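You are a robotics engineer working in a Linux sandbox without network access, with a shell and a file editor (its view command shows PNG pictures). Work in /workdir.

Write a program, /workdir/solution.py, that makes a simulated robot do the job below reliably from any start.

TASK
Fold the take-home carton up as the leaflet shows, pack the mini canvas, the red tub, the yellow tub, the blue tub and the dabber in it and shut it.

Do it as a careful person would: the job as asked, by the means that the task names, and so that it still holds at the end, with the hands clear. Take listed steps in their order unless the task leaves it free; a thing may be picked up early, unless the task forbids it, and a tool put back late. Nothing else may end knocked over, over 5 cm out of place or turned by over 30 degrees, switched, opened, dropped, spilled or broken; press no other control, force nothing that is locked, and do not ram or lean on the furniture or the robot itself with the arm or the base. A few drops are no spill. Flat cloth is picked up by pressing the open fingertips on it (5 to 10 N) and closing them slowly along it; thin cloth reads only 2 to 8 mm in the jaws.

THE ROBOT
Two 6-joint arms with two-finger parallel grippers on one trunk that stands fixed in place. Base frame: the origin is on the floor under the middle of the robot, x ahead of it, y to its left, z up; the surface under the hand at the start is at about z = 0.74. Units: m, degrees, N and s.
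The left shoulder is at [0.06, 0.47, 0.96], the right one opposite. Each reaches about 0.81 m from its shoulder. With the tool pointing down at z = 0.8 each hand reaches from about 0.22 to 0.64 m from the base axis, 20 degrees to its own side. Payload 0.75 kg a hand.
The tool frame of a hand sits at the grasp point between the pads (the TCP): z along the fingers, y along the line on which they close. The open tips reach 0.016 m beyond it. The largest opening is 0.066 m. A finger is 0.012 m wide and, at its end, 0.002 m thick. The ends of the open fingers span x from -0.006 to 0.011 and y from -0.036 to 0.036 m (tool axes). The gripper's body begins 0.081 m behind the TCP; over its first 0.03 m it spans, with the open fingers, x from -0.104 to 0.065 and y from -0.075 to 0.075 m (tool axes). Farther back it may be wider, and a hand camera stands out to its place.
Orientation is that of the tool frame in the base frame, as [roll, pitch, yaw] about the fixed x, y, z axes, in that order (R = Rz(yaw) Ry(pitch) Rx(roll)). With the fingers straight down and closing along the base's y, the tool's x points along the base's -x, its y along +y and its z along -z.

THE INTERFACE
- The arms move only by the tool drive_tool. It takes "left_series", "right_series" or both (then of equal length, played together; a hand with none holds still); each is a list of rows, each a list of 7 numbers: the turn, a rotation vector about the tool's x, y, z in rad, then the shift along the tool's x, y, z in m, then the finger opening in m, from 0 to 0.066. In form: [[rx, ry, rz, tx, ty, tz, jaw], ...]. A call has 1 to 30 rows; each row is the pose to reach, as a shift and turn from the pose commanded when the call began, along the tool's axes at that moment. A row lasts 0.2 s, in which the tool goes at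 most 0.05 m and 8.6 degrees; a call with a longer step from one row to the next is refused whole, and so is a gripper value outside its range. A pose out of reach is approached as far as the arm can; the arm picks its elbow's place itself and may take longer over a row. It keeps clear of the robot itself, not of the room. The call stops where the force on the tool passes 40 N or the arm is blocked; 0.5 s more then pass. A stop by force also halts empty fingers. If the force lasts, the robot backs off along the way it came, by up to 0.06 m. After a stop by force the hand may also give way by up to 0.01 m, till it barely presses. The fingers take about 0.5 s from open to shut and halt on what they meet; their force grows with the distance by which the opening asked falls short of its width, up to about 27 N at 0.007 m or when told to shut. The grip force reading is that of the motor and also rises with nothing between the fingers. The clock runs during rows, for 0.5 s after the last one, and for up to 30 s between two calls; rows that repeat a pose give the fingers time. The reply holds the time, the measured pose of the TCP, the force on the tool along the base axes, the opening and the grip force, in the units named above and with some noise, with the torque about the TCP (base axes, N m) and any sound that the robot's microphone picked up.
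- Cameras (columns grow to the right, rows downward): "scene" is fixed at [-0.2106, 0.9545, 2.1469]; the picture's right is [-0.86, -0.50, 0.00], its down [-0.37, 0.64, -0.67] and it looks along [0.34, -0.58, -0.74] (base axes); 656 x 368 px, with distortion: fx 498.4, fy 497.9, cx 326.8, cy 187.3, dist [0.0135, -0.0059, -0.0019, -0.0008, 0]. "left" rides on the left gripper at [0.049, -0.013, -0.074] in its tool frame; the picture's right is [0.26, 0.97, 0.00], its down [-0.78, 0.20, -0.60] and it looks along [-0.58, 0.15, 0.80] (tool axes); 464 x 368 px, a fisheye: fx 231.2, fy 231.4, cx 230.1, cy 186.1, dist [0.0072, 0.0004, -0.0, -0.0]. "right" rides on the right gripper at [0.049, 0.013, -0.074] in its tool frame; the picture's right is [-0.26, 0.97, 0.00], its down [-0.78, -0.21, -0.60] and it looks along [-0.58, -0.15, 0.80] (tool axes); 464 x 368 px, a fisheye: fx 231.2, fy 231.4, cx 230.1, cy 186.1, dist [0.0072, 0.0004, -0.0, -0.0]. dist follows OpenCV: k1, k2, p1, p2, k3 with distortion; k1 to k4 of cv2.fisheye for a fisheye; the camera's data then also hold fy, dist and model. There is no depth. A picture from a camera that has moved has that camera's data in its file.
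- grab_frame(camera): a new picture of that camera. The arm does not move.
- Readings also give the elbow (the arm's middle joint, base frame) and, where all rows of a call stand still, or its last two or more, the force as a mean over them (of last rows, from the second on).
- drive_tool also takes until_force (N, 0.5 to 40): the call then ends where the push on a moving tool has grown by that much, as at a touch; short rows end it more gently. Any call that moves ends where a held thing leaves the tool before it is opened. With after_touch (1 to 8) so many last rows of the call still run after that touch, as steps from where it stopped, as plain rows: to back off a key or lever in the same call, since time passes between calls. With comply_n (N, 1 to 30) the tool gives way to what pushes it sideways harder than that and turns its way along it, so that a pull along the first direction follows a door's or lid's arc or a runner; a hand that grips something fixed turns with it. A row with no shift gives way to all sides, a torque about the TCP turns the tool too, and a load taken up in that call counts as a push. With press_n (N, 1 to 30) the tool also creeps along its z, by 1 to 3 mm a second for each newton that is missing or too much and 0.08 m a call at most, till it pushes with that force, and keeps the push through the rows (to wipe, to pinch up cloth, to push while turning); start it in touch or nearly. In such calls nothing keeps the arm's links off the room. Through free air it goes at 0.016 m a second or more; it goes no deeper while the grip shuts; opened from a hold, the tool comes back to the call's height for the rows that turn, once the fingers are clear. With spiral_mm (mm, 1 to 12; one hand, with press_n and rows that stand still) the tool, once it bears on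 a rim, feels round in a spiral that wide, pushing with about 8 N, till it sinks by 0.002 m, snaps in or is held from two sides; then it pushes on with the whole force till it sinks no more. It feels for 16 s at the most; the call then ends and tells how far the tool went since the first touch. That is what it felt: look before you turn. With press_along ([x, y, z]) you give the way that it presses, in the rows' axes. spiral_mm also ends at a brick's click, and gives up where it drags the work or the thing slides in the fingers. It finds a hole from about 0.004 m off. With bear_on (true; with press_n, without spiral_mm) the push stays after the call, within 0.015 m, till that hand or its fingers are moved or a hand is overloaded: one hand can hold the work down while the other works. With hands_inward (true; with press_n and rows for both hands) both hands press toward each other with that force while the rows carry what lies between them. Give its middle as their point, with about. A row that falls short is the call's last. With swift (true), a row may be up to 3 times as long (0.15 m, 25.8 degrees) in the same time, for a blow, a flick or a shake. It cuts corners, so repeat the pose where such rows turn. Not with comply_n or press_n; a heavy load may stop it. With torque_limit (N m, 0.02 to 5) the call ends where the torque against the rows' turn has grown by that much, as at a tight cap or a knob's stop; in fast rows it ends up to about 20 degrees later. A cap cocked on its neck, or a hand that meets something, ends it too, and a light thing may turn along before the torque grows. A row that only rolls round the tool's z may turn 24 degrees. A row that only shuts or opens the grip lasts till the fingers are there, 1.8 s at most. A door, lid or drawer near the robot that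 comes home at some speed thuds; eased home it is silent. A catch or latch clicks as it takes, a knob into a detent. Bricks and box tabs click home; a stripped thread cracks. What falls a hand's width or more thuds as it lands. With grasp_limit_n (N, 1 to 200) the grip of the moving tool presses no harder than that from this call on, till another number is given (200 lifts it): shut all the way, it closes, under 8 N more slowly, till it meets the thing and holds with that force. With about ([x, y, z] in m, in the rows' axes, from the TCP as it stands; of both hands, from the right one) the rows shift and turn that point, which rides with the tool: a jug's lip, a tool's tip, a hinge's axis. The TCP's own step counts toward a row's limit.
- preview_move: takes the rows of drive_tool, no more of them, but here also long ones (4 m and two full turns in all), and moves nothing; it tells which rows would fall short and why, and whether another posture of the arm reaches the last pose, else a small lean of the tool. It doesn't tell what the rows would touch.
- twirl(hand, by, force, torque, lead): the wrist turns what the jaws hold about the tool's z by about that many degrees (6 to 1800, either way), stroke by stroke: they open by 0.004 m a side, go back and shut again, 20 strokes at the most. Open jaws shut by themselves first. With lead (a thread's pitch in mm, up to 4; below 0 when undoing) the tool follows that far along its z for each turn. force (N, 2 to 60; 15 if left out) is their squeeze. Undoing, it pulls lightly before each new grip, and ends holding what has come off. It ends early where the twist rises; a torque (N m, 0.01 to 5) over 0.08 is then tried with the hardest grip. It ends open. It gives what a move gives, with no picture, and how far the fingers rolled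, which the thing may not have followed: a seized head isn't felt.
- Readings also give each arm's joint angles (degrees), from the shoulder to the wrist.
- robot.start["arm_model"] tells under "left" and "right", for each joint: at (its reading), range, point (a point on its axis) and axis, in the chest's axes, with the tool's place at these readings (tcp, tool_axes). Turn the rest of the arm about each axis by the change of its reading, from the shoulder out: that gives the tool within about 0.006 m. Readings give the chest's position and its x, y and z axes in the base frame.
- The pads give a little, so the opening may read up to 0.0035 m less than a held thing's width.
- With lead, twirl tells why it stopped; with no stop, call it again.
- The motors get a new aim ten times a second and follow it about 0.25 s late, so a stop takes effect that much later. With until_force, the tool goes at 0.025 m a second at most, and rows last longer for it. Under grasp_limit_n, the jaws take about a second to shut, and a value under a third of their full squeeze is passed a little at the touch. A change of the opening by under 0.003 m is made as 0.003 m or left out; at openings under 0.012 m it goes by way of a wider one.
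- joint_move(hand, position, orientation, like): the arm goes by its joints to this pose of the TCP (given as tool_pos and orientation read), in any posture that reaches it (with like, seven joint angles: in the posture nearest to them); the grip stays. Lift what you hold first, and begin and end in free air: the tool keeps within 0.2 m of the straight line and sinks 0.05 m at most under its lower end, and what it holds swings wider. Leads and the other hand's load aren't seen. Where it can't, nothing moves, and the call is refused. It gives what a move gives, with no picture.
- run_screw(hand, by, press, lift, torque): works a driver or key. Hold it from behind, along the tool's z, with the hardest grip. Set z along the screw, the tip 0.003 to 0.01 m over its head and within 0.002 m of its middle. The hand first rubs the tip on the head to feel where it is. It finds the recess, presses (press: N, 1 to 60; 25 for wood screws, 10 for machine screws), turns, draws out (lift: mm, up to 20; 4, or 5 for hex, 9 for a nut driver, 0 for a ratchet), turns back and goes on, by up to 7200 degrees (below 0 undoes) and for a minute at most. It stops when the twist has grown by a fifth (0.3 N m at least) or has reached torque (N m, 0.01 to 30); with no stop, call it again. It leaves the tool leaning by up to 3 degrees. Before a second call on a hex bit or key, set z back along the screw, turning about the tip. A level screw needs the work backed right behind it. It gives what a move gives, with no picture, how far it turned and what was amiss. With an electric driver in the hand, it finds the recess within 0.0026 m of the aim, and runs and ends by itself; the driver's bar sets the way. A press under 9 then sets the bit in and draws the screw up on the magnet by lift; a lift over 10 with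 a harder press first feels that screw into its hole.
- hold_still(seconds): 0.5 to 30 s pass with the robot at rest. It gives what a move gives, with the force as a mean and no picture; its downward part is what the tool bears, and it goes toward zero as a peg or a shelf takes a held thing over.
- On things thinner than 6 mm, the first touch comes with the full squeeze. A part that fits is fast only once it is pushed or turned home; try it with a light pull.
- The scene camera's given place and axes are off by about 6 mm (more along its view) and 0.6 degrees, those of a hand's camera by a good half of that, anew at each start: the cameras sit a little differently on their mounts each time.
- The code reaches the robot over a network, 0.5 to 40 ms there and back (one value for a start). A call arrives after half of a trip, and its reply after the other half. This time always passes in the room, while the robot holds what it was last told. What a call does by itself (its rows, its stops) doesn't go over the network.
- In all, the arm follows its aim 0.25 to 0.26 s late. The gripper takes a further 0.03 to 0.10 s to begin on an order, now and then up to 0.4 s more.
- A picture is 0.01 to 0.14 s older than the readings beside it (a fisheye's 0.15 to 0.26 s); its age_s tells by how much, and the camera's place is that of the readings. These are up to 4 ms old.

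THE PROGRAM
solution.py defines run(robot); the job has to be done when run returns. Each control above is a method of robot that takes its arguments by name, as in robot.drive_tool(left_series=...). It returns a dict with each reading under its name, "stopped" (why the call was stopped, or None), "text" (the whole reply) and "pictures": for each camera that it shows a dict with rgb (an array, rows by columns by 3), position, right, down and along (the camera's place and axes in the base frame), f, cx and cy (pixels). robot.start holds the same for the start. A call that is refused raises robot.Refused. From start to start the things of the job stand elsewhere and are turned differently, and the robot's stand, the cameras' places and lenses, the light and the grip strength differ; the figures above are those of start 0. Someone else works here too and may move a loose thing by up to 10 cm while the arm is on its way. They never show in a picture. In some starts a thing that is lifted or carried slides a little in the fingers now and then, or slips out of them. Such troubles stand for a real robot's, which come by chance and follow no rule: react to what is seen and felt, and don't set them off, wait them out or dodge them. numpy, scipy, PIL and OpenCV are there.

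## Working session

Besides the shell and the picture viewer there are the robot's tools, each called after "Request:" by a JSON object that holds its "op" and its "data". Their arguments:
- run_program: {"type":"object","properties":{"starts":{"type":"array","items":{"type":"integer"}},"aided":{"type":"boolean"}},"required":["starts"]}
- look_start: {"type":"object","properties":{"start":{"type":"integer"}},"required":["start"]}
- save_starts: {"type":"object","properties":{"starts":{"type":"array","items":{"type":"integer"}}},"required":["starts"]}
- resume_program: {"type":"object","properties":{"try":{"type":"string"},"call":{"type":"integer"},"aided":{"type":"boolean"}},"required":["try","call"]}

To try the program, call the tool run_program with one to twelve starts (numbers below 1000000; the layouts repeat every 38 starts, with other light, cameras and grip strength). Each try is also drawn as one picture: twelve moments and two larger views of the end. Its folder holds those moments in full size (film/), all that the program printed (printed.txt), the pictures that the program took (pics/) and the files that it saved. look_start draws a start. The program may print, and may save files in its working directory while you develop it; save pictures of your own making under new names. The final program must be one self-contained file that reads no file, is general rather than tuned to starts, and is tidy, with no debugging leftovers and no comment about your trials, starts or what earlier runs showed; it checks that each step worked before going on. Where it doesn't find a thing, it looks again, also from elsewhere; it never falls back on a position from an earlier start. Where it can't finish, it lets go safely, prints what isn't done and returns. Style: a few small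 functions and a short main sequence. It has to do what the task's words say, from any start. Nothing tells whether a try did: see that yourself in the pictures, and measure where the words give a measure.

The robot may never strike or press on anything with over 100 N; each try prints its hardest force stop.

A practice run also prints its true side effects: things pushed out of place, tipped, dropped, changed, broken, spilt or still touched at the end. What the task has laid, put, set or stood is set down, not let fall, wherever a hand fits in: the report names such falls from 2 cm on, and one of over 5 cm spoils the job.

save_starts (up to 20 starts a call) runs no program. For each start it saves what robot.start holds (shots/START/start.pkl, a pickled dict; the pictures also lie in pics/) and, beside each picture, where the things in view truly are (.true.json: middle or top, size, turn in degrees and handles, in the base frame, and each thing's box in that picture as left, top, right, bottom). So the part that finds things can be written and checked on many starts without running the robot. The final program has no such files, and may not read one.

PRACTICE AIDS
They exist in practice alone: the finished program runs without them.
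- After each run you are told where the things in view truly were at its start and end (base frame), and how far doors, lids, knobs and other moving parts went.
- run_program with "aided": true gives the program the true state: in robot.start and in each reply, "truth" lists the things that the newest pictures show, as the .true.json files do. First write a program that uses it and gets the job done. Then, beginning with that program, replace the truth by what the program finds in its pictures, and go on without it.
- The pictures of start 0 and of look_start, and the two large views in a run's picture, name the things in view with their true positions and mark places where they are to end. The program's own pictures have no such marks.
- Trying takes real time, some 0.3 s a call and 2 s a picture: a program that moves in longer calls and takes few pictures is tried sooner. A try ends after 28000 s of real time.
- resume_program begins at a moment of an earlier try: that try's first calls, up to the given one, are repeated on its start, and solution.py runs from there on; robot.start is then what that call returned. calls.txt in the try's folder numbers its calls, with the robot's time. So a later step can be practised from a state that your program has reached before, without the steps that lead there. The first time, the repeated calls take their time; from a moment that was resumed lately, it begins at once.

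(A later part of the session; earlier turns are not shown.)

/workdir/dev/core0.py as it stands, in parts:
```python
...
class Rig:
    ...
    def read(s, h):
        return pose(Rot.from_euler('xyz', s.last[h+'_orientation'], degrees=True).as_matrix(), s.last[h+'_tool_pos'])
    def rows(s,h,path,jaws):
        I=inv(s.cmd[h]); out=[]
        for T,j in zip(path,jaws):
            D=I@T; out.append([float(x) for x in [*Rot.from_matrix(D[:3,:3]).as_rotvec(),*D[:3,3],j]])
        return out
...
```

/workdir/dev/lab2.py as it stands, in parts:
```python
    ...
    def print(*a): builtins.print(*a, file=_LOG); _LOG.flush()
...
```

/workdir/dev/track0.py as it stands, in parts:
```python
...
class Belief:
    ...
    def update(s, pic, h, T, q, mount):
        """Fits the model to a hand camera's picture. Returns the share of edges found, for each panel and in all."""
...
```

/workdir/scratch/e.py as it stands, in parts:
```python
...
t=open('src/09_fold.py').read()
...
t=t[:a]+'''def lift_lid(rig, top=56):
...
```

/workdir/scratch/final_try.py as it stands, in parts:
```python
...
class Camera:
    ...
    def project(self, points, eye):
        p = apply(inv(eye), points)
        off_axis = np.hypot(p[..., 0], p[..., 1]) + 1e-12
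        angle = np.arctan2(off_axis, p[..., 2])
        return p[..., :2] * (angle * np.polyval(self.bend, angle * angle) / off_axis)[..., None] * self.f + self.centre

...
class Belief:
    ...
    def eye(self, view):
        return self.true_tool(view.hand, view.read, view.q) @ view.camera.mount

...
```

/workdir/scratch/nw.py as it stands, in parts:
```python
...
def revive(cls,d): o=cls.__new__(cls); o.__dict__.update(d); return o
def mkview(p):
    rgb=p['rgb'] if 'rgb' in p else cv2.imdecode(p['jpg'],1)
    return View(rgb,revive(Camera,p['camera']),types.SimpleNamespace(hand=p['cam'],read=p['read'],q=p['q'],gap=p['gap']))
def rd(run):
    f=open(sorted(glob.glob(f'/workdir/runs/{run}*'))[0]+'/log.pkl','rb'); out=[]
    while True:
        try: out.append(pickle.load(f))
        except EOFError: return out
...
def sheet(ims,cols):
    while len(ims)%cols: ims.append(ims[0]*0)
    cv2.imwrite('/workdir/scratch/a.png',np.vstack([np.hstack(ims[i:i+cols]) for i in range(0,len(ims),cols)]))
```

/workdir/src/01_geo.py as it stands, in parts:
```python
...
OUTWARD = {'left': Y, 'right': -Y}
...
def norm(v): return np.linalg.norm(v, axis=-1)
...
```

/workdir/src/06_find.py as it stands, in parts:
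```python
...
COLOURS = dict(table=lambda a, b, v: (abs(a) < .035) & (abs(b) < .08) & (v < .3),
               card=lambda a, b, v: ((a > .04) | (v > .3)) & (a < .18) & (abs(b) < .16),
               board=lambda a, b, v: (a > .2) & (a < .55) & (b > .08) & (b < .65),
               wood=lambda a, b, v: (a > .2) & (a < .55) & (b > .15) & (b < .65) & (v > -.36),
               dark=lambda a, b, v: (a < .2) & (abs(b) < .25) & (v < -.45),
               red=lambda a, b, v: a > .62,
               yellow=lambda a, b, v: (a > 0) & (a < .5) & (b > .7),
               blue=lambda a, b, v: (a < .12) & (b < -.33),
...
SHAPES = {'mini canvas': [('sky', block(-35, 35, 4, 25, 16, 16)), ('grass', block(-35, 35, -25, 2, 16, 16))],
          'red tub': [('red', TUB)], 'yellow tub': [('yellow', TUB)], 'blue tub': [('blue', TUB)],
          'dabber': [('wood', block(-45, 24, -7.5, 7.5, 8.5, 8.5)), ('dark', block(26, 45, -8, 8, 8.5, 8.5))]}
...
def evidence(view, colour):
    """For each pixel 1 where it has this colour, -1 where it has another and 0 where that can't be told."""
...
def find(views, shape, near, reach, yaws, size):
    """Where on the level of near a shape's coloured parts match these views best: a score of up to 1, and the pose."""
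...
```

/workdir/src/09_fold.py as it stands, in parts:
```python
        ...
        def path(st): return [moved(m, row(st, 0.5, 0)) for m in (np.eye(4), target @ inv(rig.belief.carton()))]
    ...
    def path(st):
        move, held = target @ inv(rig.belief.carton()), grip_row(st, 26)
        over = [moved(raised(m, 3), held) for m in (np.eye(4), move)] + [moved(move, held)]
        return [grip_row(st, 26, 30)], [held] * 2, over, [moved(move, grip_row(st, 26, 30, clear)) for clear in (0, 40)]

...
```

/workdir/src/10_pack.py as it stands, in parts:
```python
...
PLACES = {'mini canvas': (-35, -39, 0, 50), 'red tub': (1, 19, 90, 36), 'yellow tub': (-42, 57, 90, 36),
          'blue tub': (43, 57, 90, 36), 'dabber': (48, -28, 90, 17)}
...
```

```bash
cd /workdir && cat src/09_fold.py
```

```text
# ---------------------------------------------------------------- Folding
# Each action first plans and yields its score; only if it is taken further does it move the arms. Before it touches the
# carton it tells the rig which crease angles it may leave behind.

CREASE_MOMENT = 170.
OVERBEND = dict(sideR=149, sideL=145, front=141, wingR=172, wingL=172, flap=114)


def moment(angle, rest):
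    """What it takes, in N mm, to hold a crease at an angle."""
    return CREASE_MOMENT * np.clip((angle - rest) / (14 + max(rest, 0) / 1.5), 0, 1)


def span(name):
    return SPAN[name.rstrip('LR')]


def expect(rig, name, *angles, **others):
    rig.outcomes = [{name: angle, **others} for angle in angles]


def moved(move, row, push=STILL):
    return move @ row[0], row[1], move[:3, :3] @ row[2] + push


def grip_row(st, radius, gap=0., clear=0.):
    """The fingers on both faces of a standing flap."""
    angle = st.rig.angle(st.name)
    p = (radius + clear) * way(angle)
    return st.row(0, p.real, p.imag - 1.4, gap, angle - 90)


def slide(rig, target):
    """Puts a fingertip into two opposite notches of the flat blank, and takes it over the table between them."""
    notches = {'left': ('back', -104, 54.5, 8.5, 17), 'right': ('front', 94.6, 57.7, 13, 9)}

    def row(st, out, height, force=0., tilt=0.):
        _, along, seat, dx, dy = notches[st.hand]
        k = st.along / along
        return st.row(0, seat + out * dx, height, 0, tilt, -force * np.array([0.84, 0.54 * k, 1]), k * out * dy)

    def stance(hand, k, beside=()):
        def path(st): return [moved(m, row(st, 0.5, 0)) for m in (np.eye(4), target @ inv(rig.belief.carton()))]
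        st = choose(rig, hand, notches[hand][0], path, [k * notches[hand][1]], (0, -12, -24, -34), (-30, -15, 0, 15, 30), 0.08, beside)
        before, after = (apply(T, TIP)[0] - rig.near_edge for T, _, _ in path(st))
        st.score -= 30 * (before < 0.01 and after > max(-0.01, before))
        return st, path(st)

    pairs = [(right, stance('left', k, rows)[0]) for k in (1, -1) for right, rows in [stance('right', k)]]
    both = max(pairs, key=lambda pair: min(st.score for st in pair))
    yield min(st.score for st in both) if max(rig.belief.angles().values()) < 25 else -np.inf
    approach(rig, {st: (row(st, 1, 0), 50) for st in both})
    rig.enter({st.hand: row(st, 1, 10) for st in both}, 0.003)
    rig.outcomes = [{}]
    rig.drive({st.hand: [row(st, 1, -2.8, 0.5), row(st, 0.5, -2.8, 1.5), row(st, 0, -2.8, 2)] for st in both})
    move = target @ inv(rig.belief.carton())
    drag = {hand: unit((move @ rig.wanted(hand) - rig.wanted(hand))[:3, 3]) for hand in HANDS}
    rig.drive({st.hand: [moved(move, row(st, 0, -2.8, 2), drag[st.hand])] for st in both}, 0.012, 2.5)
    rig.belief = rig.belief.placed(target)
    rocking_free = [(0.25, -1), (0.7, 4), (0.7, 8, 0, 14), (0.7, 8, 0, -8), (0.7, 12, 0, 10), (0.7, 16)]
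    rig.drive({st.hand: [moved(move, row(st, *at)) for at in rocking_free] for st in both}, turn=5)


def carry(rig, target):
    """Takes the carton by a standing side and draws it over the table."""
    def path(st):
        move, held = target @ inv(rig.belief.carton()), grip_row(st, 26)
        over = [moved(raised(m, 3), held) for m in (np.eye(4), move)] + [moved(move, held)]
        return [grip_row(st, 26, 30)], [held] * 2, over, [moved(move, grip_row(st, 26, 30, clear)) for clear in (0, 40)]

    st = max((choose(rig, hand, name, lambda st: sum(path(st), []), [along], cost=0.05) for name in ('sideL', 'sideR') if rig.angle(name) > 55
              for hand, along in (('right', 20), ('left', 45))), key=lambda st: st.score)
    yield st.score
    approach(rig, {st: (path(st)[0][0], 40)})
    first, grip, over, off = path(st)
    st.enter(first[0])
    rig.outcomes = [{}]
    rig.drive({st.hand: grip}, grasp_limit_n=16)
    rig.drive({st.hand: over}, 0.015, 3)
    rig.belief = rig.belief.placed(target)
    rig.drive({st.hand: off})


def free_edge(rig, name):
    """How far a flap's free edge is from its crease, and at what angle. The front wall's is that of its lip."""
    parts = ('front', 'top', 'inner') if name == 'front' else (name,)
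    edge = sum(span(part) * way(rig.angle(*parts[:k + 1])) for k, part in enumerate(parts))
    return abs(edge), np.angle(edge, deg=True)


def edge_row(st, angle, overlap=0., inward=0., up=0., down=0., back=0., lift=0., lag=0., skew=0.):
    """The outer finger against a flap's cut edge, with the tip by overlap below it. inward and up push in the axes of the flap,
    which is short of its angle by lag."""
    edge = (free_edge(st.rig, st.name)[0] - 1.4j) * way(max(0, angle))
    push = (-inward + 1j * up) * way(angle - lag) - 1j * down
    x = edge.real + back + overlap * np.tan(np.radians(max(-12, angle - 90)))
    return st.row(1, x, edge.imag - 1.4 - overlap + lift, 62, push=np.array([push.real, -skew * push.real, push.imag]))


def swing_up(team, name, top, strength):
    """Sets the fingertip against a flap's edge, as far under it as the table allows, and takes it up. The soft arm lags behind,
    so it lifts the harder the more it lags. Tells whether the edge has stayed on the finger."""
    st, (length, start) = team.worker, np.maximum(free_edge(team.rig, name), 0)
    height = length * sind(start)

    def at(angle, inward=1., up=0., **place):
        inward *= strength * np.interp(angle, [8, 25, 45, 70, 90], [10, 8, 5.5, 2, 0] if top > 45 else [11, 11, 10, 9, 9]) * (48 / length) ** 0.5
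        return edge_row(st, angle, np.interp(angle, [48, 85], [min(13, height), 13]), inward, up + moment(angle, start) / length, skew=team.skew(), **place)

    st.enter(at(start, 0, back=5, lift=4))
    down = 3.5 * (height < 8)
    team.work([at(start, 0, down=share * down, back=back) for share, back in ((0.5, 4), (1, 3))])
    team.work([at(start, inward, down=down, back=back) for inward, back in ((0, -1), (0.7, 0), (1, 0), (1, 0))], tag='edge')
    slowly = (0.3, 0.6, 1, 1.4, 1.9, 2.5, 3.3, 4.5, 6, 8, 11, 14, 17) if top < 45 else (0.5, 1.5, 3, 5, 8) if down else (1, 4, 8)
    team.work([at(start, down=share * down) for share in (0.65, 0.3, 0) if down] + [at(start + more) for more in slowly], tag='up')
    angle, up = start + slowly[-1], 0.
    for _ in range(12):
        miss = team.miss() / way(angle)
        if angle >= top and miss.imag < 5 or miss.real > 21:
            break
        up, lag = np.clip(up + 0.2 * miss.imag, -2, 4), np.clip(np.degrees(miss.imag / length), 0, 25)
        *_, angle = angles = np.linspace(angle, min(top, angle + np.clip(17 - 0.7 * lag, 3, 20)), 4 if top > 45 else 6)[1:]
        team.work([at(angle, up=up, lag=lag) for angle in angles], tag=f'up {angle:.0f} {up:.1f} {lag:.0f}')
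    return miss.real <= 21


def lift(rig, name, hand, alongs, hold):
    """Stands a flap up with a fingertip. A flat one is first raised by friction on its cut edge, so that it stays off the table."""
    team = Team(rig, hand, name, lambda st: [edge_row(st, angle, angle / 8, 6 * cosd(angle)) for angle in (0, 45, 98)], alongs, hold,
                tilts=(-7,), leans=(-16, -8, 0, 8, 16), cost=0.6)
    yield min(team.score, next(lay(rig, name, hand, alongs, hold))) if name == 'sideR' else team.score
    st = team.worker
    team.begin(edge_row(st, 0, back=5, lift=5), reading=28)
    for strength in (1, 1.1, 1.2):
        st.enter(edge_row(st, 0, back=8, lift=7))
        st.look(guesses=rig.outcomes or [{}], shift=0.01 if rig.outcomes else 0.004)
        length, start = free_edge(rig, name)
        top = 98 if length * sind(start) > 3.5 else 42
        expect(rig, name, max(start, 1), 10, 20, *[32, 45, 58] * (top > 45))
        if swing_up(team, name, top, strength * (1, 1.05, 0.85)[rig.tried['lift'] % 3]) and top > 45:
            rig.wait(1.5)
            return team.work([st.row(1, 12, length - 6, 62), st.row(1, length / 2, length + 14, 62), st.row(1, length + 8, length + 10, 62)])
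        team.work([edge_row(st, 30, 0, 5), edge_row(st, 22, back=5), edge_row(st, 18, back=16)])


def lay(rig, name, hand, alongs, hold):
    """Presses a raised flap over with the back of the shut fingers, so far that it springs back to where it is wanted."""
    length, top = span(name), OVERBEND[name] + 3 * (name == 'flap') * min(3, rig.tried['lay'])

    def path(st, start):
        def at(angle, load=1., back=0., lift=0.):
            tilt = np.clip((angle - 80) / 2, max(st.tilt, -12), 18)
            face = max(angle, 112 + tilt)
            p = (length - 1.4j) * way(angle) - np.interp(angle, [90, 130], [17, 9]) * way(face) + 2.2 * sind(face)
            force = load * moment(angle, start) / length / cosd(face - angle) * np.interp(angle, [125, 135], [1, 1.25])
            return st.row(-1, p.real + back, p.imag - 1.4 + lift, 0, tilt - st.tilt, force * np.array([-sind(face), 0, cosd(face)]))
        return at(start, 0, 8), [at(angle) for angle in (*steps(start, top, 11), top)], [at(0.8 * top, 0.4), at(0.58 * top, 0), at(0.52 * top, 0, 6, 25)]

    team = Team(rig, hand, name, lambda st: path(st, 50)[1], alongs, hold, tilts=(-10, 0))
    yield team.score
    team.begin(path(team.worker, rig.angle(name))[0])
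    first, over, back = path(team.worker, rig.angle(name))
    team.worker.enter(first)
    ears = {ear + name[-1]: -13 for ear in ('fear', 'bear') if name.startswith('side')}
    expect(rig, name, 8, 45, 63, 83, 96, **ears)
    team.work(over, 4, tag='lay')
    rig.wait(1 if name.startswith('wing') and not rig.tried['lay'] else 3.5)
    team.work(back, tag='off')
    team.shake_off()


def fold_ear(rig, name, hand, height=21):
    """The inner finger walks an ear round its crease. A back ear is then squeezed against its side wall, to clear the back wall's way;
    a front ear is left to spring against the front wall."""
    side, squeezes = 'side' + name[-1], 4 * (name.startswith('bear') or rig.tried['fold_ear'] > 1 and rig.angle(name) > 30)
    along = 93.3 if name.startswith('bear') else -93.3
    on = Y * np.sign(along) * (1 if name[-1] == 'R' else -1)

    def path(st):
        wall, start = rig.angle(side), rig.angle(name)
        up, out = np.array([cosd(wall), 0, sind(wall)]), np.array([sind(wall), 0, -cosd(wall)])

        def at(angle, load=1., lift=0.):
            radius, face = np.interp(angle, [0, 70, 130], [47, 39, 37]), cosd(angle) * out + sind(angle) * on
            p = (height + lift) * up + radius * (cosd(angle) * on - sind(angle) * out) + face * (1.4 + st.bulge(-1, -face, 44 - height))
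            force = -load * 0.3 * moment(angle, start) / radius * (face if angle < 95 else 1.3 * on)
            return st.row(-1, p[0], p[2] - 1.4, np.clip(4 - p @ out + np.interp(angle, [70, 110], [15, 0]), 12, 66), push=force, y=p[1])

        inside = height * up - 5 * out
        pinch = [st.row(-1, inside[0], inside[2] - 1.4, 7, y=-31 * on[1], jaw=0)] * 2 if squeezes else []
        return [at(start - 14, 0)] + [at(angle) for angle in steps(start, 135, 13)], pinch, [at(135, 0.7), at(110, 0.3), at(68, 0), at(62, 0, 35)]

    def prop(st): return 1.4 + st.bulge(1, X, 46 / cosd(st.lean)) - 47 * cosd(84)

    team = Team(rig, hand, side, lambda st: sum(path(st)[:2], []), [along], (side, [-k * along for k in (0.6, 0.35, 0.8)], prop), (0, -15, 12),
                tilts=(-15, -8, 0), leans=(-42, *LEANS, 42))
    yield team.score
    team.begin(path(team.worker)[0][0])
    around, pinch, back = path(team.worker)
    team.worker.enter(around[0])
    rig.state('enter', hand) #dev
    expect(rig, name, -8, 20, 45, 68, 88, **{side: rig.angle(side)})
    team.work(around[1:], 6, tag=name)
    for _ in range(squeezes):
        team.work(pinch, grasp_limit_n=16, tag='pinch')
        if team.arm.gap < 0.002 or team.arm.grip > 12:
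            break
    rig.wait(1.5)
    team.work(back)


def crease_lip(rig):
    """Takes the lip of the half raised front wall by its faces, pushes the wall down on the table by it and bends it over."""
    def path(st):
        def at(wall, lip, gap=0., clear=0., down=0., tilt=None):
            p = (SPAN['front'] - 2) * way(wall) + clear * way(wall + lip)
            return st.row(0, p.real, p.imag - 1.4, gap, (wall + lip - 90 if tilt is None else tilt) - st.tilt, -down * Z)
        wall, lip, end = rig.angle('front'), rig.angle('top', 'inner'), st.tilt + 90
        first = max(wall + lip, 60)
        around = [at(wall, lip, 50, clear, tilt=first - 90) for clear in (64, 0)]
        bend = [at(angle, first - angle, down=4) for angle in np.linspace(wall, 8, 5)] + [at(7, angle - 7, down=5) for angle in np.linspace(first, end, 5)]
        return (around, [at(wall, lip, tilt=first - 90)] * 2, bend,
                [at(8, 0.7 * end, down=4)] + [at(32, 0.52 * end, *off) for off in ((0, 0), (44, 0), (44, 58))])

    st = max((choose(rig, hand, 'front', lambda st: sum(path(st), []), [0], (26, 18), (0, -8, 8, -18, 18)) for hand in HANDS), key=lambda st: st.score)
    yield st.score
    approach(rig, {st: (path(st)[0][0], 10)})
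    (over, first), grip, bend, off = path(st)
    st.enter(over)
    st.enter(first)
    rig.outcomes = [dict(front=front, top=top, inner=inner) for front, top, inner in ((16, 52, 2), (16, 28, 2), (16, 75, 2), (38, 52, 2), (40, 5, 2))]
    rig.drive({st.hand: grip}, grasp_limit_n=14)
    rig.state('grip', st.hand) #dev
    rig.drive({st.hand: bend[:5]})
    rig.state('down', st.hand) #dev
    rig.drive({st.hand: bend[5:]})
    rig.state('bend', st.hand) #dev
    rig.wait(3)
    rig.drive({st.hand: off})


def raised_row(row, mm):
    return raised(row[0], mm), *row[1:]


def lip_row(st, wall, lip, overlap, tilt, gap, inward=0., down=0., back=0.):
    """The inner fingertip on the outside of what hangs on a wall (the front's lip or the lid), by overlap short of its end.
    The outer one stands by gap behind the wall; with no gap the fingers are shut."""
    top, length = (SPAN['top'], SPAN['inner']) if st.name == 'front' else (0, SPAN['lid'])
    edge, slope = SPAN[st.name] * way(wall) + top * way(wall + lip / 2) + (length - 1.4j) * way(wall + lip), max(wall + lip, 112 + tilt)
    p = edge - min(overlap, (edge.imag - 2) / max(sind(slope), 0.01)) * way(slope) + back
    gap = 0 if gap is None else np.clip(gap + (1.4 + (p * way(-wall)).imag) / sind(wall - tilt), 0, 64)
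    return st.row(-1, p.real, p.imag - 1.4, gap, tilt, np.array([-inward, 0, -down]))


# Arguments of lip_row: wall, lip, overlap, tilt, gap, inward, down.
RAISE = [(30, 20, 22, -45, None, 0.5, 0), (55, 12, 22, -45, None, 0.5, 0), (72, 10, 30, -48, None, 0.5, 0), (78, 10, 100, -50, None, 1, 0),
         (80, 10, 158, -50, None, 2, 0), (89, 10, 162, -50, None, 3, 0)]
AJAR = 66
TRAY = dict.fromkeys(('sideL', 'sideR', 'fearL', 'fearR', 'front', 'top', 'inner'), 90)
CLOSED = dict.fromkeys(('bearL', 'bearR', 'back', 'lid', 'wingL', 'wingR', 'flap'), 90)


def wall_row(st, angle, load=1., back=0.):
    """The shut fingers behind the top of the front wall."""
    top, tilt = (SPAN['front'] - 1.4j) * way(angle), np.interp(angle, [20, 45], [-41, -46])
    p = top - min(11, top.imag - 2) * way(max(angle, 112 + tilt)) + back
    force = load * moment(angle, st.rig.angle('front')) / 42 * 1j * way(max(angle, 55))
    return st.row(-1, p.real, p.imag - 1.4, 0, tilt, np.array([force.real, 0, force.imag]))


def roll_row(st, wall, lip, gap=0, jam=0., press=0., load=1., back=0., nearer=0.):
    overlap, tilt, inward, down = (np.interp(wall + lip, [100, 148, 170, 197, 215], column)
                                   for column in ([19, 19, 21, 25, 17], [-44, -56, -42, -18, -6], [1, 3, 0, 0, 1], [0, 1.5, 4, 7, 6]))
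    return lip_row(st, wall, lip, overlap + nearer, tilt, gap, load * max(jam, inward), load * down + press, back)


def roll_path(st, nearer=0.):
    """The inner finger turns the lip over and presses the ears down with it, which stands the sides up. The outer one jams them
    with the wall, so that the lip can let the ears spring back. Then the inner one rolls the lip down and hooks its edge."""
    wall, lip = max(32, st.rig.angle('front')), st.rig.angle('top', 'inner')
    hook = [st.row(-1, -29.6, z, 31, push=np.array([-1, 0, -down]), jaw=30) for z, down in ((20, 6), (10, 6), (1, 4), (0, 3))]
    if lip > 135:
        return [st.row(-1, -38, z, 62) for z in (60, 28)], [], hook
    turn = [roll_row(st, wall, lip, 30, load=0, back=back) for back in (-12j * way(wall + lip), 0)]
    turn += [roll_row(st, angle, lip + more, gap) for angle, more, gap in ((58, 8, 26), (68, 14, 18), (76, 16, 9), (80, 19, 2)) if angle > wall]
    seat = [roll_row(st, angle, lip, 0, jam, press, nearer=nearer) for angle, lip, jam, press in
            ((82, 86, 0, 0), (83, 99, 0, 2), (84, 107, 0, 4), (87, 108, 2, 4), (90, 106, 8, 4), (90, 102, 9, 2))]
    seat += [roll_row(st, 90, lip, 0, jam) for lip, jam in ((84, 10), (64, 10), (64, 10), (80, 9), (95, 6), (112, 3))]
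    return turn, seat, [roll_row(st, 90, 125)] + hook


def roll_front(rig):
    """Stands the front wall up, rolls it over the ears and squeezes it till its tabs click into their slots."""
    team = Team(rig, 'right', 'front', lambda st: sum(roll_path(st), []), [0], ('front', [0, -20, 20, -40, 40], 150), later=TRAY, leans=(-18, -8, 0, 8))
    yield team.score
    st, arm = team.worker, team.arm
    def astride(z, gap, down=0.): return st.row(0, -3.4 if gap else -5.4, z, gap, push=-down * Z)

    def squeeze(jaw, tilt=0.):
        team.work([st.row(1, 1.4, 0, max(9.6, arm.gap * 1000 - 3), tilt, -2 * Z, jaw=jaw)] * 2, grasp_limit_n=200, tag=f'jaw {jaw:.1f} {tilt}')
        return arm.gap * 1000

    team.begin(roll_path(st)[0][0])
    for more in (0, 6):
        wall, lip = rig.angle('front'), dict(top=rig.angle('top'), inner=rig.angle('inner'))
        if wall < 32 - more / 2:
            rig.drive({st.hand: [raised_row(wall_row(st, wall, 0, 45), mm) for mm in (85, 30)]})
            st.enter(wall_row(st, wall, 0, 14))
            expect(rig, 'front', 16, 30, 44, **lip)
            team.work([wall_row(st, angle) for angle in (*steps(wall, 90 + more, 10), 90 + more)], 4, tag='wall')
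            rig.wait(2.5)
            team.work([wall_row(st, 60, 0), wall_row(st, 45, 0, 15), raised_row(wall_row(st, 45, 0, 20), 50)])
            st.look(guesses=rig.outcomes, shift=0.005)
    (first, *turn), seat, hook = roll_path(st)
    st.enter(first)
    rig.outcomes = [dict(zip(('front', 'top', 'inner'), angles)) for angles in ((80, 78, 65), (60, 70, 28), (54, 60, 5), (35, 35, 2), (12, 25, 0))]
    team.work(turn, 2, tag='over')
    if team.miss().imag < -14:
        raise Upset('a finger has landed on the front wall')
    for _ in range(3):
        team.work(seat, 2, tag='over')
        if team.miss().imag > -6 or not seat:
            break
        seat = roll_path(st, 9)[1]
    team.work(hook, 2, tag='over')
    team.work([st.row(1, 1.4, 0, jaw, push=-2 * Z) for jaw in (25, 20, 16)], tag='pinch')
    while arm.gap > 0.0091 and arm.jaw > 0.002:
        squeeze(arm.jaw * 1000 - 3.1)
    if 7 < min(squeeze(jaw) for jaw in min(8.6, arm.gap * 1000) + np.array([0.4, -2.8, 0.4])) < 10.5:
        rig.outcomes.append(TRAY)
        rig.tried['squeezed'] += 1
        for tilt, jaw in itertools.product((4, 8, -3, 6), (5, 9)):
            if not rig.locked:
                squeeze(jaw, tilt)
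    team.work([astride(0, 14, 2), astride(0, 24, 2), astride(4, 24), astride(50, 30), astride(85, 66)], tag='up')
    if rig.locked:
        return
    st.look(guesses=rig.outcomes, shift=0.005)
    if rig.angle('front', 'top', 'inner') > 250:
        st.enter(astride(58, 0))
        team.work([astride(49, 0, 4)])
        bear(rig, st.hand, 30)
        team.work([astride(50, 0), astride(60, 0)])


def lift_lid(rig, top=56):
    """Takes the lid's flap and lifts the lid by it, pulling it straight, so that the back wall's crease is the one that gives way."""
    def path(st):
        grip, carton = grip_row(st, 20), rig.belief.carton()
        def swung(row, angle): return moved(carton @ about(*PANELS['back'][1:3], angle) @ inv(carton), row)
        return ([grip_row(st, 20, 30, 45), grip_row(st, 20, 30)], [grip] * 2,
                [swung((*grip[:2], 2.5 * st.frame[:3, 0]), angle) for angle in (*np.linspace(4, top, 9), 0.7 * top, 0.4 * top)],
                [swung(grip_row(st, 20, 34, clear), 0.4 * top) for clear in (0, 0, 50)])

    team = Team(rig, 'left', 'flap', lambda st: sum(path(st), []), [0], ('sideL', [-30, -10], 91))
    yield team.score
    team.begin(path(team.worker)[0][0], 10, 18)
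    around, grip, up, off = path(team.worker)
    for row in around:
        team.worker.enter(row)
    rig.outcomes = [dict(back=back, lid=lid, flap=rig.angle('flap')) for back, lid in ((0, 0), (10, -2), (5, 12), (20, 0))]
    team.work(grip, grasp_limit_n=12, tag='grip')
    team.work(up, tag='lid')
    rig.tried['held'] += team.arm.gap > 0.001
    team.work(off)


def lid_path(st):
    """The shut fingers get under the lid's end, slide down to its crease as it rises, and press the back wall against its ears."""
    wall, lid = st.rig.angle('back'), st.rig.angle('lid')
    behind_flap = 18 + SPAN['flap'] * max(0, cosd(wall + lid + st.rig.angle('flap')))
    rows = [lip_row(st, wall, lid, 22, -37, None, back=back) for back in (behind_flap, 0)]
    return rows + [lip_row(st, *row) for row in RAISE if row[0] + row[1] > wall + lid + 2]


def raise_back(rig):
    """Stands the back wall up against its ears, and lets it come back as far as it will."""
    team = Team(rig, 'left', 'back', lid_path, [0], ('sideL', [-30, -10], 91), later=dict(back=90, lid=30), leans=(0, *LEANS))
    yield team.score
    st = team.worker
    team.begin(lid_path(st)[0], 50, 18)
    first, *rows = lid_path(st)
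    st.enter(first)
    rig.outcomes = [dict(back=back, lid=lid) for back, lid in ((46, 2), (35, 18), (36, 0), (20, 15), (8, 35), (0, 55), (10, 0))]
    team.work(rows, 3, tag='raise')
    rig.wait(2.5)
    team.work([lip_row(st, *at, -45, None) for at in ((80, 8, 150), (72, 8, 80), (55, 6, 40))] + [st.row(-1, 190, 170, 0, -45), st.row(-1, 190, 240, 0, -35)])


def lid_row(st, lid, down=0., inward=0., clear=0., gap=64, wall=90):
    """The inner fingertip on the lid, and the outer one behind the back wall."""
    p = 46.6 * way(wall) + (np.interp(lid, [AJAR, 90], [54, 50]) - 1.4j) * way(wall + lid) + clear * (1 + 1j)
    return st.row(-1, p.real, p.imag, gap, np.interp(lid, [38, AJAR], [-45, -37]), np.array([-inward, 0, -down]))


def swing_path(st):
    """Brings the lid over till it is ajar, with the fingers astride its crease. Only a lid that already stands up leaves them room
    to be open from the start."""
    wall, lid = st.rig.angle('back'), max(38, st.rig.angle('lid'))
    if st.rig.angle('back', 'lid') > 84:
        rows = [lid_row(st, st.rig.angle('lid'), clear=24, wall=wall)]
        rows += [lid_row(st, lid, inward - 1, inward, wall=angle) for angle, inward in np.linspace((wall, 1), (90, 3), 5)]
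    else:
        rows = lid_path(st) + [lip_row(st, 90, lid - 8, 145, -46, None, 2.5, 1)] + [lid_row(st, lid, 2.5, 2, gap=gap) for gap in (0, 64)]
    return rows + [lid_row(st, angle, 3, 1.5) for angle in np.linspace(lid, AJAR, 4)[1:]]


def before_wall(st, x, z=38, gap=0):
    return st.row(1, x, z, gap, -45)


def watching(st):
    """A row from which the hand's camera sees the whole front of the carton."""
    T, jaw, push = before_wall(st, 70, 90, 66)
    return shifted(T, 0.05 * T[:3, 0]), jaw, push


def tuck_row(st, lid, flap, radius=30, push=0., down=0.):
    """The back of the shut fingers on the outside of the lid's flap."""
    p = SPAN['lid'] * way(90 - lid) - 193 + 46.6j + (radius + 3.5j) * way(90 - lid - flap)
    return st.row(1, p.real, p.imag, 0, -34, np.array([-push, 0, -down]))


def tuck(rig, front, back):
    """The right hand presses the flap in and takes it down behind the front wall, while the left one backs the carton."""
    lid, rest = rig.angle('back', 'lid') - 90, rig.angle('flap')
    front.enter(tuck_row(front, lid, rest - 22, 32))
    rig.state('first', 'right', 'left') #dev
    rig.drive({'right': [tuck_row(front, lid, *at) for at in ((rest, 32), (85, 37, 2.5), (102, 41, 4))]}, 0.012)
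    rig.state('tuck', 'right', 'left', both=1) #dev
    for part in ([(max(lid, 73), 114, 36, 7, 0.5)], [(78, 112, 32, 7.5, 1), (81, 109, 30, 7.5, 2), (82, 108, 30, 6, 3)]):
        rig.arm['right'].catch_up(0.5, 1)
        rig.drive({'right': [tuck_row(front, *at) for at in part], 'left': [lid_row(back, AJAR + at[0] - lid, 3 + at[4], at[3]) for at in part]}, 0.012)
        rig.state('tuck', 'right', 'left', both=1) #dev
        if (rig.tool('right') - rig.wanted('right'))[2, 3] > 0.009:
            raise Upset('the flap has met the top of the front wall')
        rig.arm['left'].catch_up(0.5, 1)
    rig.outcomes += [CLOSED, dict(back=88, lid=82, flap=rest)]
    rig.drive({'right': [tuck_row(front, 82, 104, 30, 3, 3)] * 2, 'left': [lid_row(back, 86, 9, 3)] * 2})
    rig.state('tuck', 'right', 'left', both=1) #dev
    rig.drive({'right': [before_wall(front, -7, 52), before_wall(front, 10, 62), watching(front)], 'left': [lid_row(back, 84, 5, push) for push in (3, 1, 0)]})
    rig.state('in', 'right', 'left') #dev


def shut(rig, _):
    """The left hand swings the lid over, while the right one backs the carton; the flap is tucked in, and the lid pressed home.
    The flap springs against the front wall, and that keeps the lid shut."""
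    def look(*guesses):
        rig.belief = rig.belief.guessing(dict(back=89), 1).guessing(dict(flap=rest), 3)
        rig.check(*HANDS, guesses=guesses, shift=0.004)
        for st in (front, back):
            st.locate(rig.belief.frames())

    leans = (0, -8, 8, -18, 18)
    front = choose(rig, 'right', 'front', lambda st: [before_wall(st, 2), watching(st), tuck_row(st, AJAR, 50), tuck_row(st, 83, 108, push=9)], [0], leans=leans)
    back = choose(rig, 'left', 'back', lambda st: swing_path(st) + [lid_row(st, 90, 10)], [0], leans=leans, later=CLOSED)
    yield min(front.score, back.score)
    approach(rig, {front: (before_wall(front, 8), 40), back: (swing_path(back)[0], 50)})
    (first, *rows), rest = swing_path(back), rig.angle('flap')
    rig.enter({'right': before_wall(front, 8), 'left': first})
    front.enter(before_wall(front, 2.5))
    rig.outcomes = [dict(back=wall, lid=lid, flap=rest) for wall, lid in ((72, 70), (52, 52), (48, 35), (44, 12))]
    for k in range(0, len(rows), 3):
        rig.drive({'left': rows[k:k + 3]})
        rig.state('swing', 'left', 'right') #dev
        if (rig.tool('left') - rig.wanted('left'))[2, 3] > 0.012:
            rig.drive({'left': [lid_row(back, 40, clear=clear) for clear in (0, 10, 40)]})
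            raise Upset('the lid is blocked')
        rig.arm['left'].catch_up(0.4, 1)
    rig.drive({'right': [before_wall(front, 25), watching(front)], 'left': [lid_row(back, AJAR, down) for down in (3.5, 0.5)]})
    look(*(dict(lid=AJAR + more) for more in (-14, -7, 0, 7, 15)))
    mark(rig, 'ajar') #dev
    if 48 < rig.angle('lid') < 77:
        tuck(rig, front, back)
        look(dict(lid=85, flap=92), dict(lid=77, flap=85), dict(lid=80, flap=50))
    if rig.angle('lid', 'flap') > 160 or rig.angle('back', 'lid') > 174:
        rig.drive({'left': [lid_row(back, 90, 6), lid_row(back, 90, 10)]})
        rig.state('home', 'left') #dev
        rig.wait(5)
    rig.drive({'left': [lid_row(back, min(88, rig.angle('lid')), clear=clear) for clear in (3, 15, 45)]})
    rig.state('off', 'left') #dev
```

```bash
cd /workdir && cat > scratch/col4.py <<'E'
exec(open('/workdir/scratch/nw.py').read())
name=sys.argv[1]; alts=[{}]+eval(sys.argv[2]); old=dict(COLOURS); rows=[]; ims=[]
for d in sorted(glob.glob('/workdir/runs/05[06]*/log.pkl')):
    run=d.split('/')[3]
    for e in rd(run):
        if e['tag']==name and name in e['truth']:
            p=e['pics'][0]; v=mkview(p); B=revive(Belief,e['beliefs'][0]); t=e['truth'][name]; near=np.array([*t['centre'][:2],.746])
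            if abs(near[1])>.2 and (near[1]>0)!=(p['cam']=='left'): continue
            g=np.median(v.rgb[evidence(v,'table')>0],0)[1]; sc=[]
            for alt in alts:
              COLOURS.update(old); COLOURS.update(alt)
              for want in (g,228,110):
                q=dict(p,rgb=np.clip(v.rgb*(want/g),0,255).astype(np.uint8)); w=mkview(q); w.eye=B.eye(w)
                s,T=find([w],SHAPES[name],near,.025,[0] if 'tub' in name else round(t['yaw'])+np.r_[-6,0,6],.0025); sc.append(s)
            rows.append(sc); COLOURS.update(old)
            if .1<sc[0]<.4:
                u,vv=w.camera.project(near+.01*Z,w.eye).astype(int); 
                if 20<u<440 and 20<vv<348: ims.append(cv2.resize(v.rgb[vv-20:vv+20,u-20:u+20,::-1],None,fx=6,fy=6,interpolation=cv2.INTER_NEAREST)); print(run,e['n'],np.round(sc,2),v.rgb[vv,u])
r=np.array(rows); r=r[r.max(1)>.15]; print(len(r)); print(np.percentile(r,[0,3,10,50],axis=0).T.round(2))
if ims: sheet(ims[:15],5)
E
python3 scratch/col4.py 'yellow tub' "[dict(yellow=lambda a,b,v:(a>0)&(a<.5)&(b>.7-np.clip(v+.35,0,.25))), dict(yellow=lambda a,b,v:(a>-.02)&(a<.5)&(b>.45)&(b>.3+1.1*a))]"
```

```text
050_start38 729 [0.33 0.21 0.28 0.58 0.52 0.57 0.6  0.54 0.6 ] [229 193  55]
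050_start38 767 [0.36 0.12 0.29 0.54 0.5  0.53 0.55 0.52 0.55] [255 255 247]
050_start41 640 [0.4  0.36 0.39 0.44 0.43 0.44 0.45 0.44 0.44] [253 255 254]
050_start45 700 [0.39 0.39 0.38 0.45 0.43 0.44 0.43 0.43 0.43] [213 225 219]
050_start46 613 [0.25 0.11 0.19 0.54 0.49 0.54 0.59 0.52 0.58] [246 237 150]
050_start46 651 [0.32 0.09 0.27 0.55 0.52 0.54 0.56 0.52 0.55] [211 209 208]
050_start46 667 [0.37 0.32 0.35 0.45 0.43 0.44 0.45 0.44 0.44] [198 202 203]
050_start50 575 [0.28 0.1  0.2  0.52 0.48 0.5  0.55 0.51 0.55] [249 240 173]
050_start50 630 [0.34 0.33 0.34 0.43 0.42 0.43 0.44 0.43 0.43] [240 239 235]
050_start52 638 [0.36 0.34 0.35 0.41 0.4  0.41 0.41 0.41 0.4 ] [176 171 172]
050_start53 688 [0.33 0.33 0.31 0.4  0.4  0.39 0.39 0.41 0.38] [220 197 135]
050_start57 555 [0.35 0.13 0.28 0.56 0.52 0.55 0.59 0.53 0.58] [252 242 148]
050_start57 608 [0.34 0.28 0.32 0.43 0.41 0.43 0.43 0.41 0.42] [255 255 238]
056_start77 809 [0.4  0.38 0.39 0.45 0.44 0.45 0.46 0.46 0.46] [255 255 252]
056_start81 1120 [0.39 0.39 0.38 0.45 0.44 0.44 0.47 0.48 0.46] [236 242 249]
056_start82 743 [0.32 0.31 0.31 0.37 0.37 0.36 0.37 0.38 0.37] [166 162 143]
056_start85 623 [0.37 0.38 0.35 0.43 0.44 0.42 0.44 0.45 0.44] [150 141 137]
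056_start86 683 [0.38 0.38 0.38 0.45 0.44 0.45 0.46 0.47 0.45] [244 235 226]
056_start92 574 [0.24 0.22 0.21 0.54 0.47 0.54 0.56 0.49 0.55] [198 164  27]
056_start92 574 [0.24 0.22 0.21 0.54 0.47 0.54 0.56 0.49 0.55] [198 164  27]
056_start92 608 [0.25 0.23 0.2  0.53 0.5  0.48 0.58 0.55 0.55] [254 250 169]
056_start92 608 [0.25 0.23 0.2  0.53 0.5  0.48 0.58 0.55 0.55] [254 250 169]
056_start92 626 [0.36 0.36 0.33 0.44 0.43 0.42 0.46 0.45 0.45] [255 253 252]
056_start95 617 [0.34 0.33 0.33 0.42 0.4  0.4  0.43 0.42 0.42] [255 254 255]
95
[[0.24 0.25 0.34 0.5 ]
 [0.09 0.12 0.22 0.44]
 [0.19 0.2  0.3  0.48]
 [0.37 0.42 0.45 0.56]
 [0.37 0.4  0.44 0.54]
 [0.36 0.41 0.44 0.55]
 [0.37 0.43 0.45 0.57]
 [0.38 0.41 0.45 0.55]
 [0.37 0.42 0.45 0.56]]
```

View /workdir/scratch/a.png

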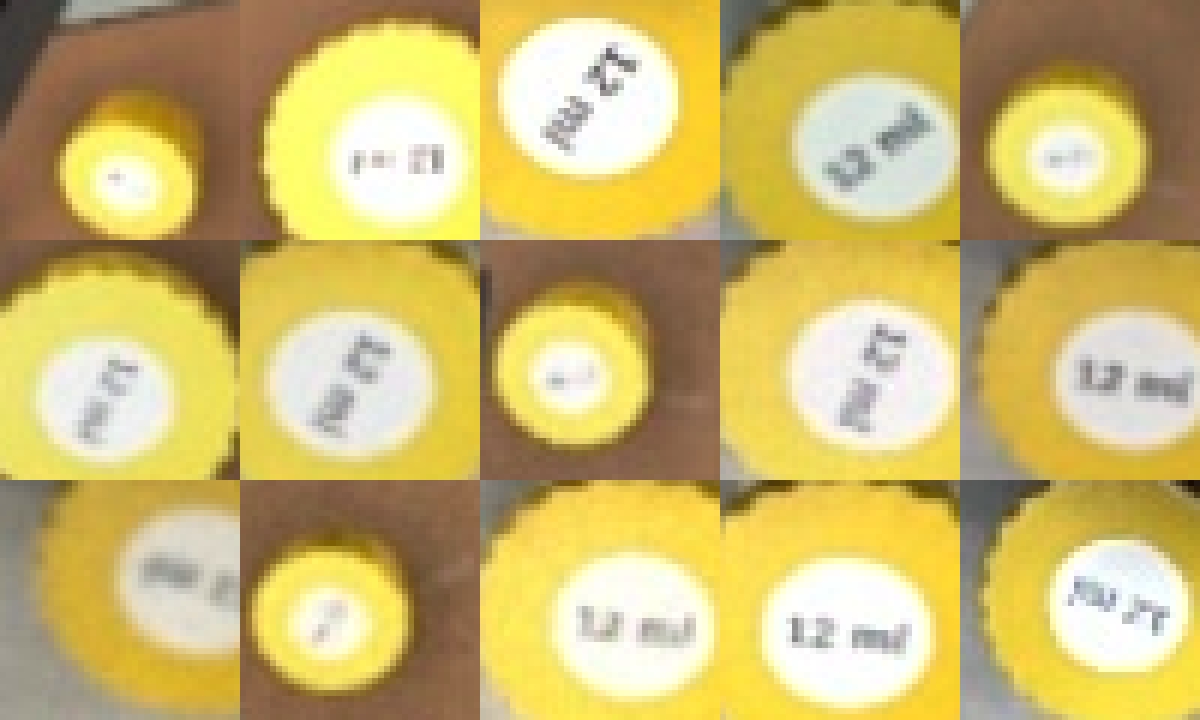

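```bash
cd /workdir && python3 - <<'E'
import sys; sys.path.insert(0,'scratch'); from ed import sub
sub('06_find.py',"yellow=lambda a, b, v: (a > 0) & (a < .5) & (b > .7),","yellow=lambda a, b, v: (a > -.02) & (a < .5) & (b > .45) & (b > .3 + 1.1 * a),")
E
cat > scratch/false.py <<'E'
exec(open('/workdir/scratch/nw.py').read())
out=collections.defaultdict(list)
for d in sorted(glob.glob('/workdir/runs/05[06]*/log.pkl')):
    run=d.split('/')[3]; done=set()
    for e in rd(run):
        if e['tag'] in PLACES:
            p=e['pics'][0]
            if (e['n'],p['cam']) in done or len(done)>=int(sys.argv[1]): continue
            done.add((e['n'],p['cam'])); v=mkview(p); B=revive(Belief,e['beliefs'][0]); v.eye=B.eye(v)
            for name in sys.argv[2:]:
                near=np.array([.48,0,.746])+.41*OUTWARD[v.hand]
                if name in e['truth'] and norm(near[:2]-e['truth'][name]['centre'][:2])<.42: continue
                s,T=find([v],SHAPES[name],near,.26,[0] if 'tub' in name else range(0,360,12),.0025); out[name].append((round(float(s),2),run,e['n'],v.hand,T[:2,3].round(2).tolist()))
for n,r in out.items(): print(n,len(r),*sorted(r)[::-1][:5],sep='\n  ')
E
time python3 scratch/false.py 6 'yellow tub'; time python3 scratch/false.py 2 'mini canvas'
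```

```text
yellow tub
  93
  (0.12, '050_start43', 643, 'right', [0.42, -0.4])
  (0.11, '050_start46', 613, 'right', [0.5, -0.34])
  (0.11, '050_start40', 702, 'right', [0.54, -0.38])
  (0.1, '056_start81', 1036, 'right', [0.44, -0.38])
  (0.08, '056_start95', 563, 'right', [0.6, -0.41])
mini canvas
  23
  (0.15, '050_start42', 583, 'left', [0.28, 0.56])
  (0.13, '056_start94', 563, 'left', [0.3, 0.2])
  (0.1, '050_start41', 577, 'left', [0.35, 0.42])
  (0.09, '056_start85', 570, 'left', [0.74, 0.27])
  (0.08, '056_start92', 551, 'left', [0.72, 0.62])
real	0m3.459s
user	0m3.204s
sys	0m0.235s

real	0m7.407s
user	0m7.206s
sys	0m0.159s
```

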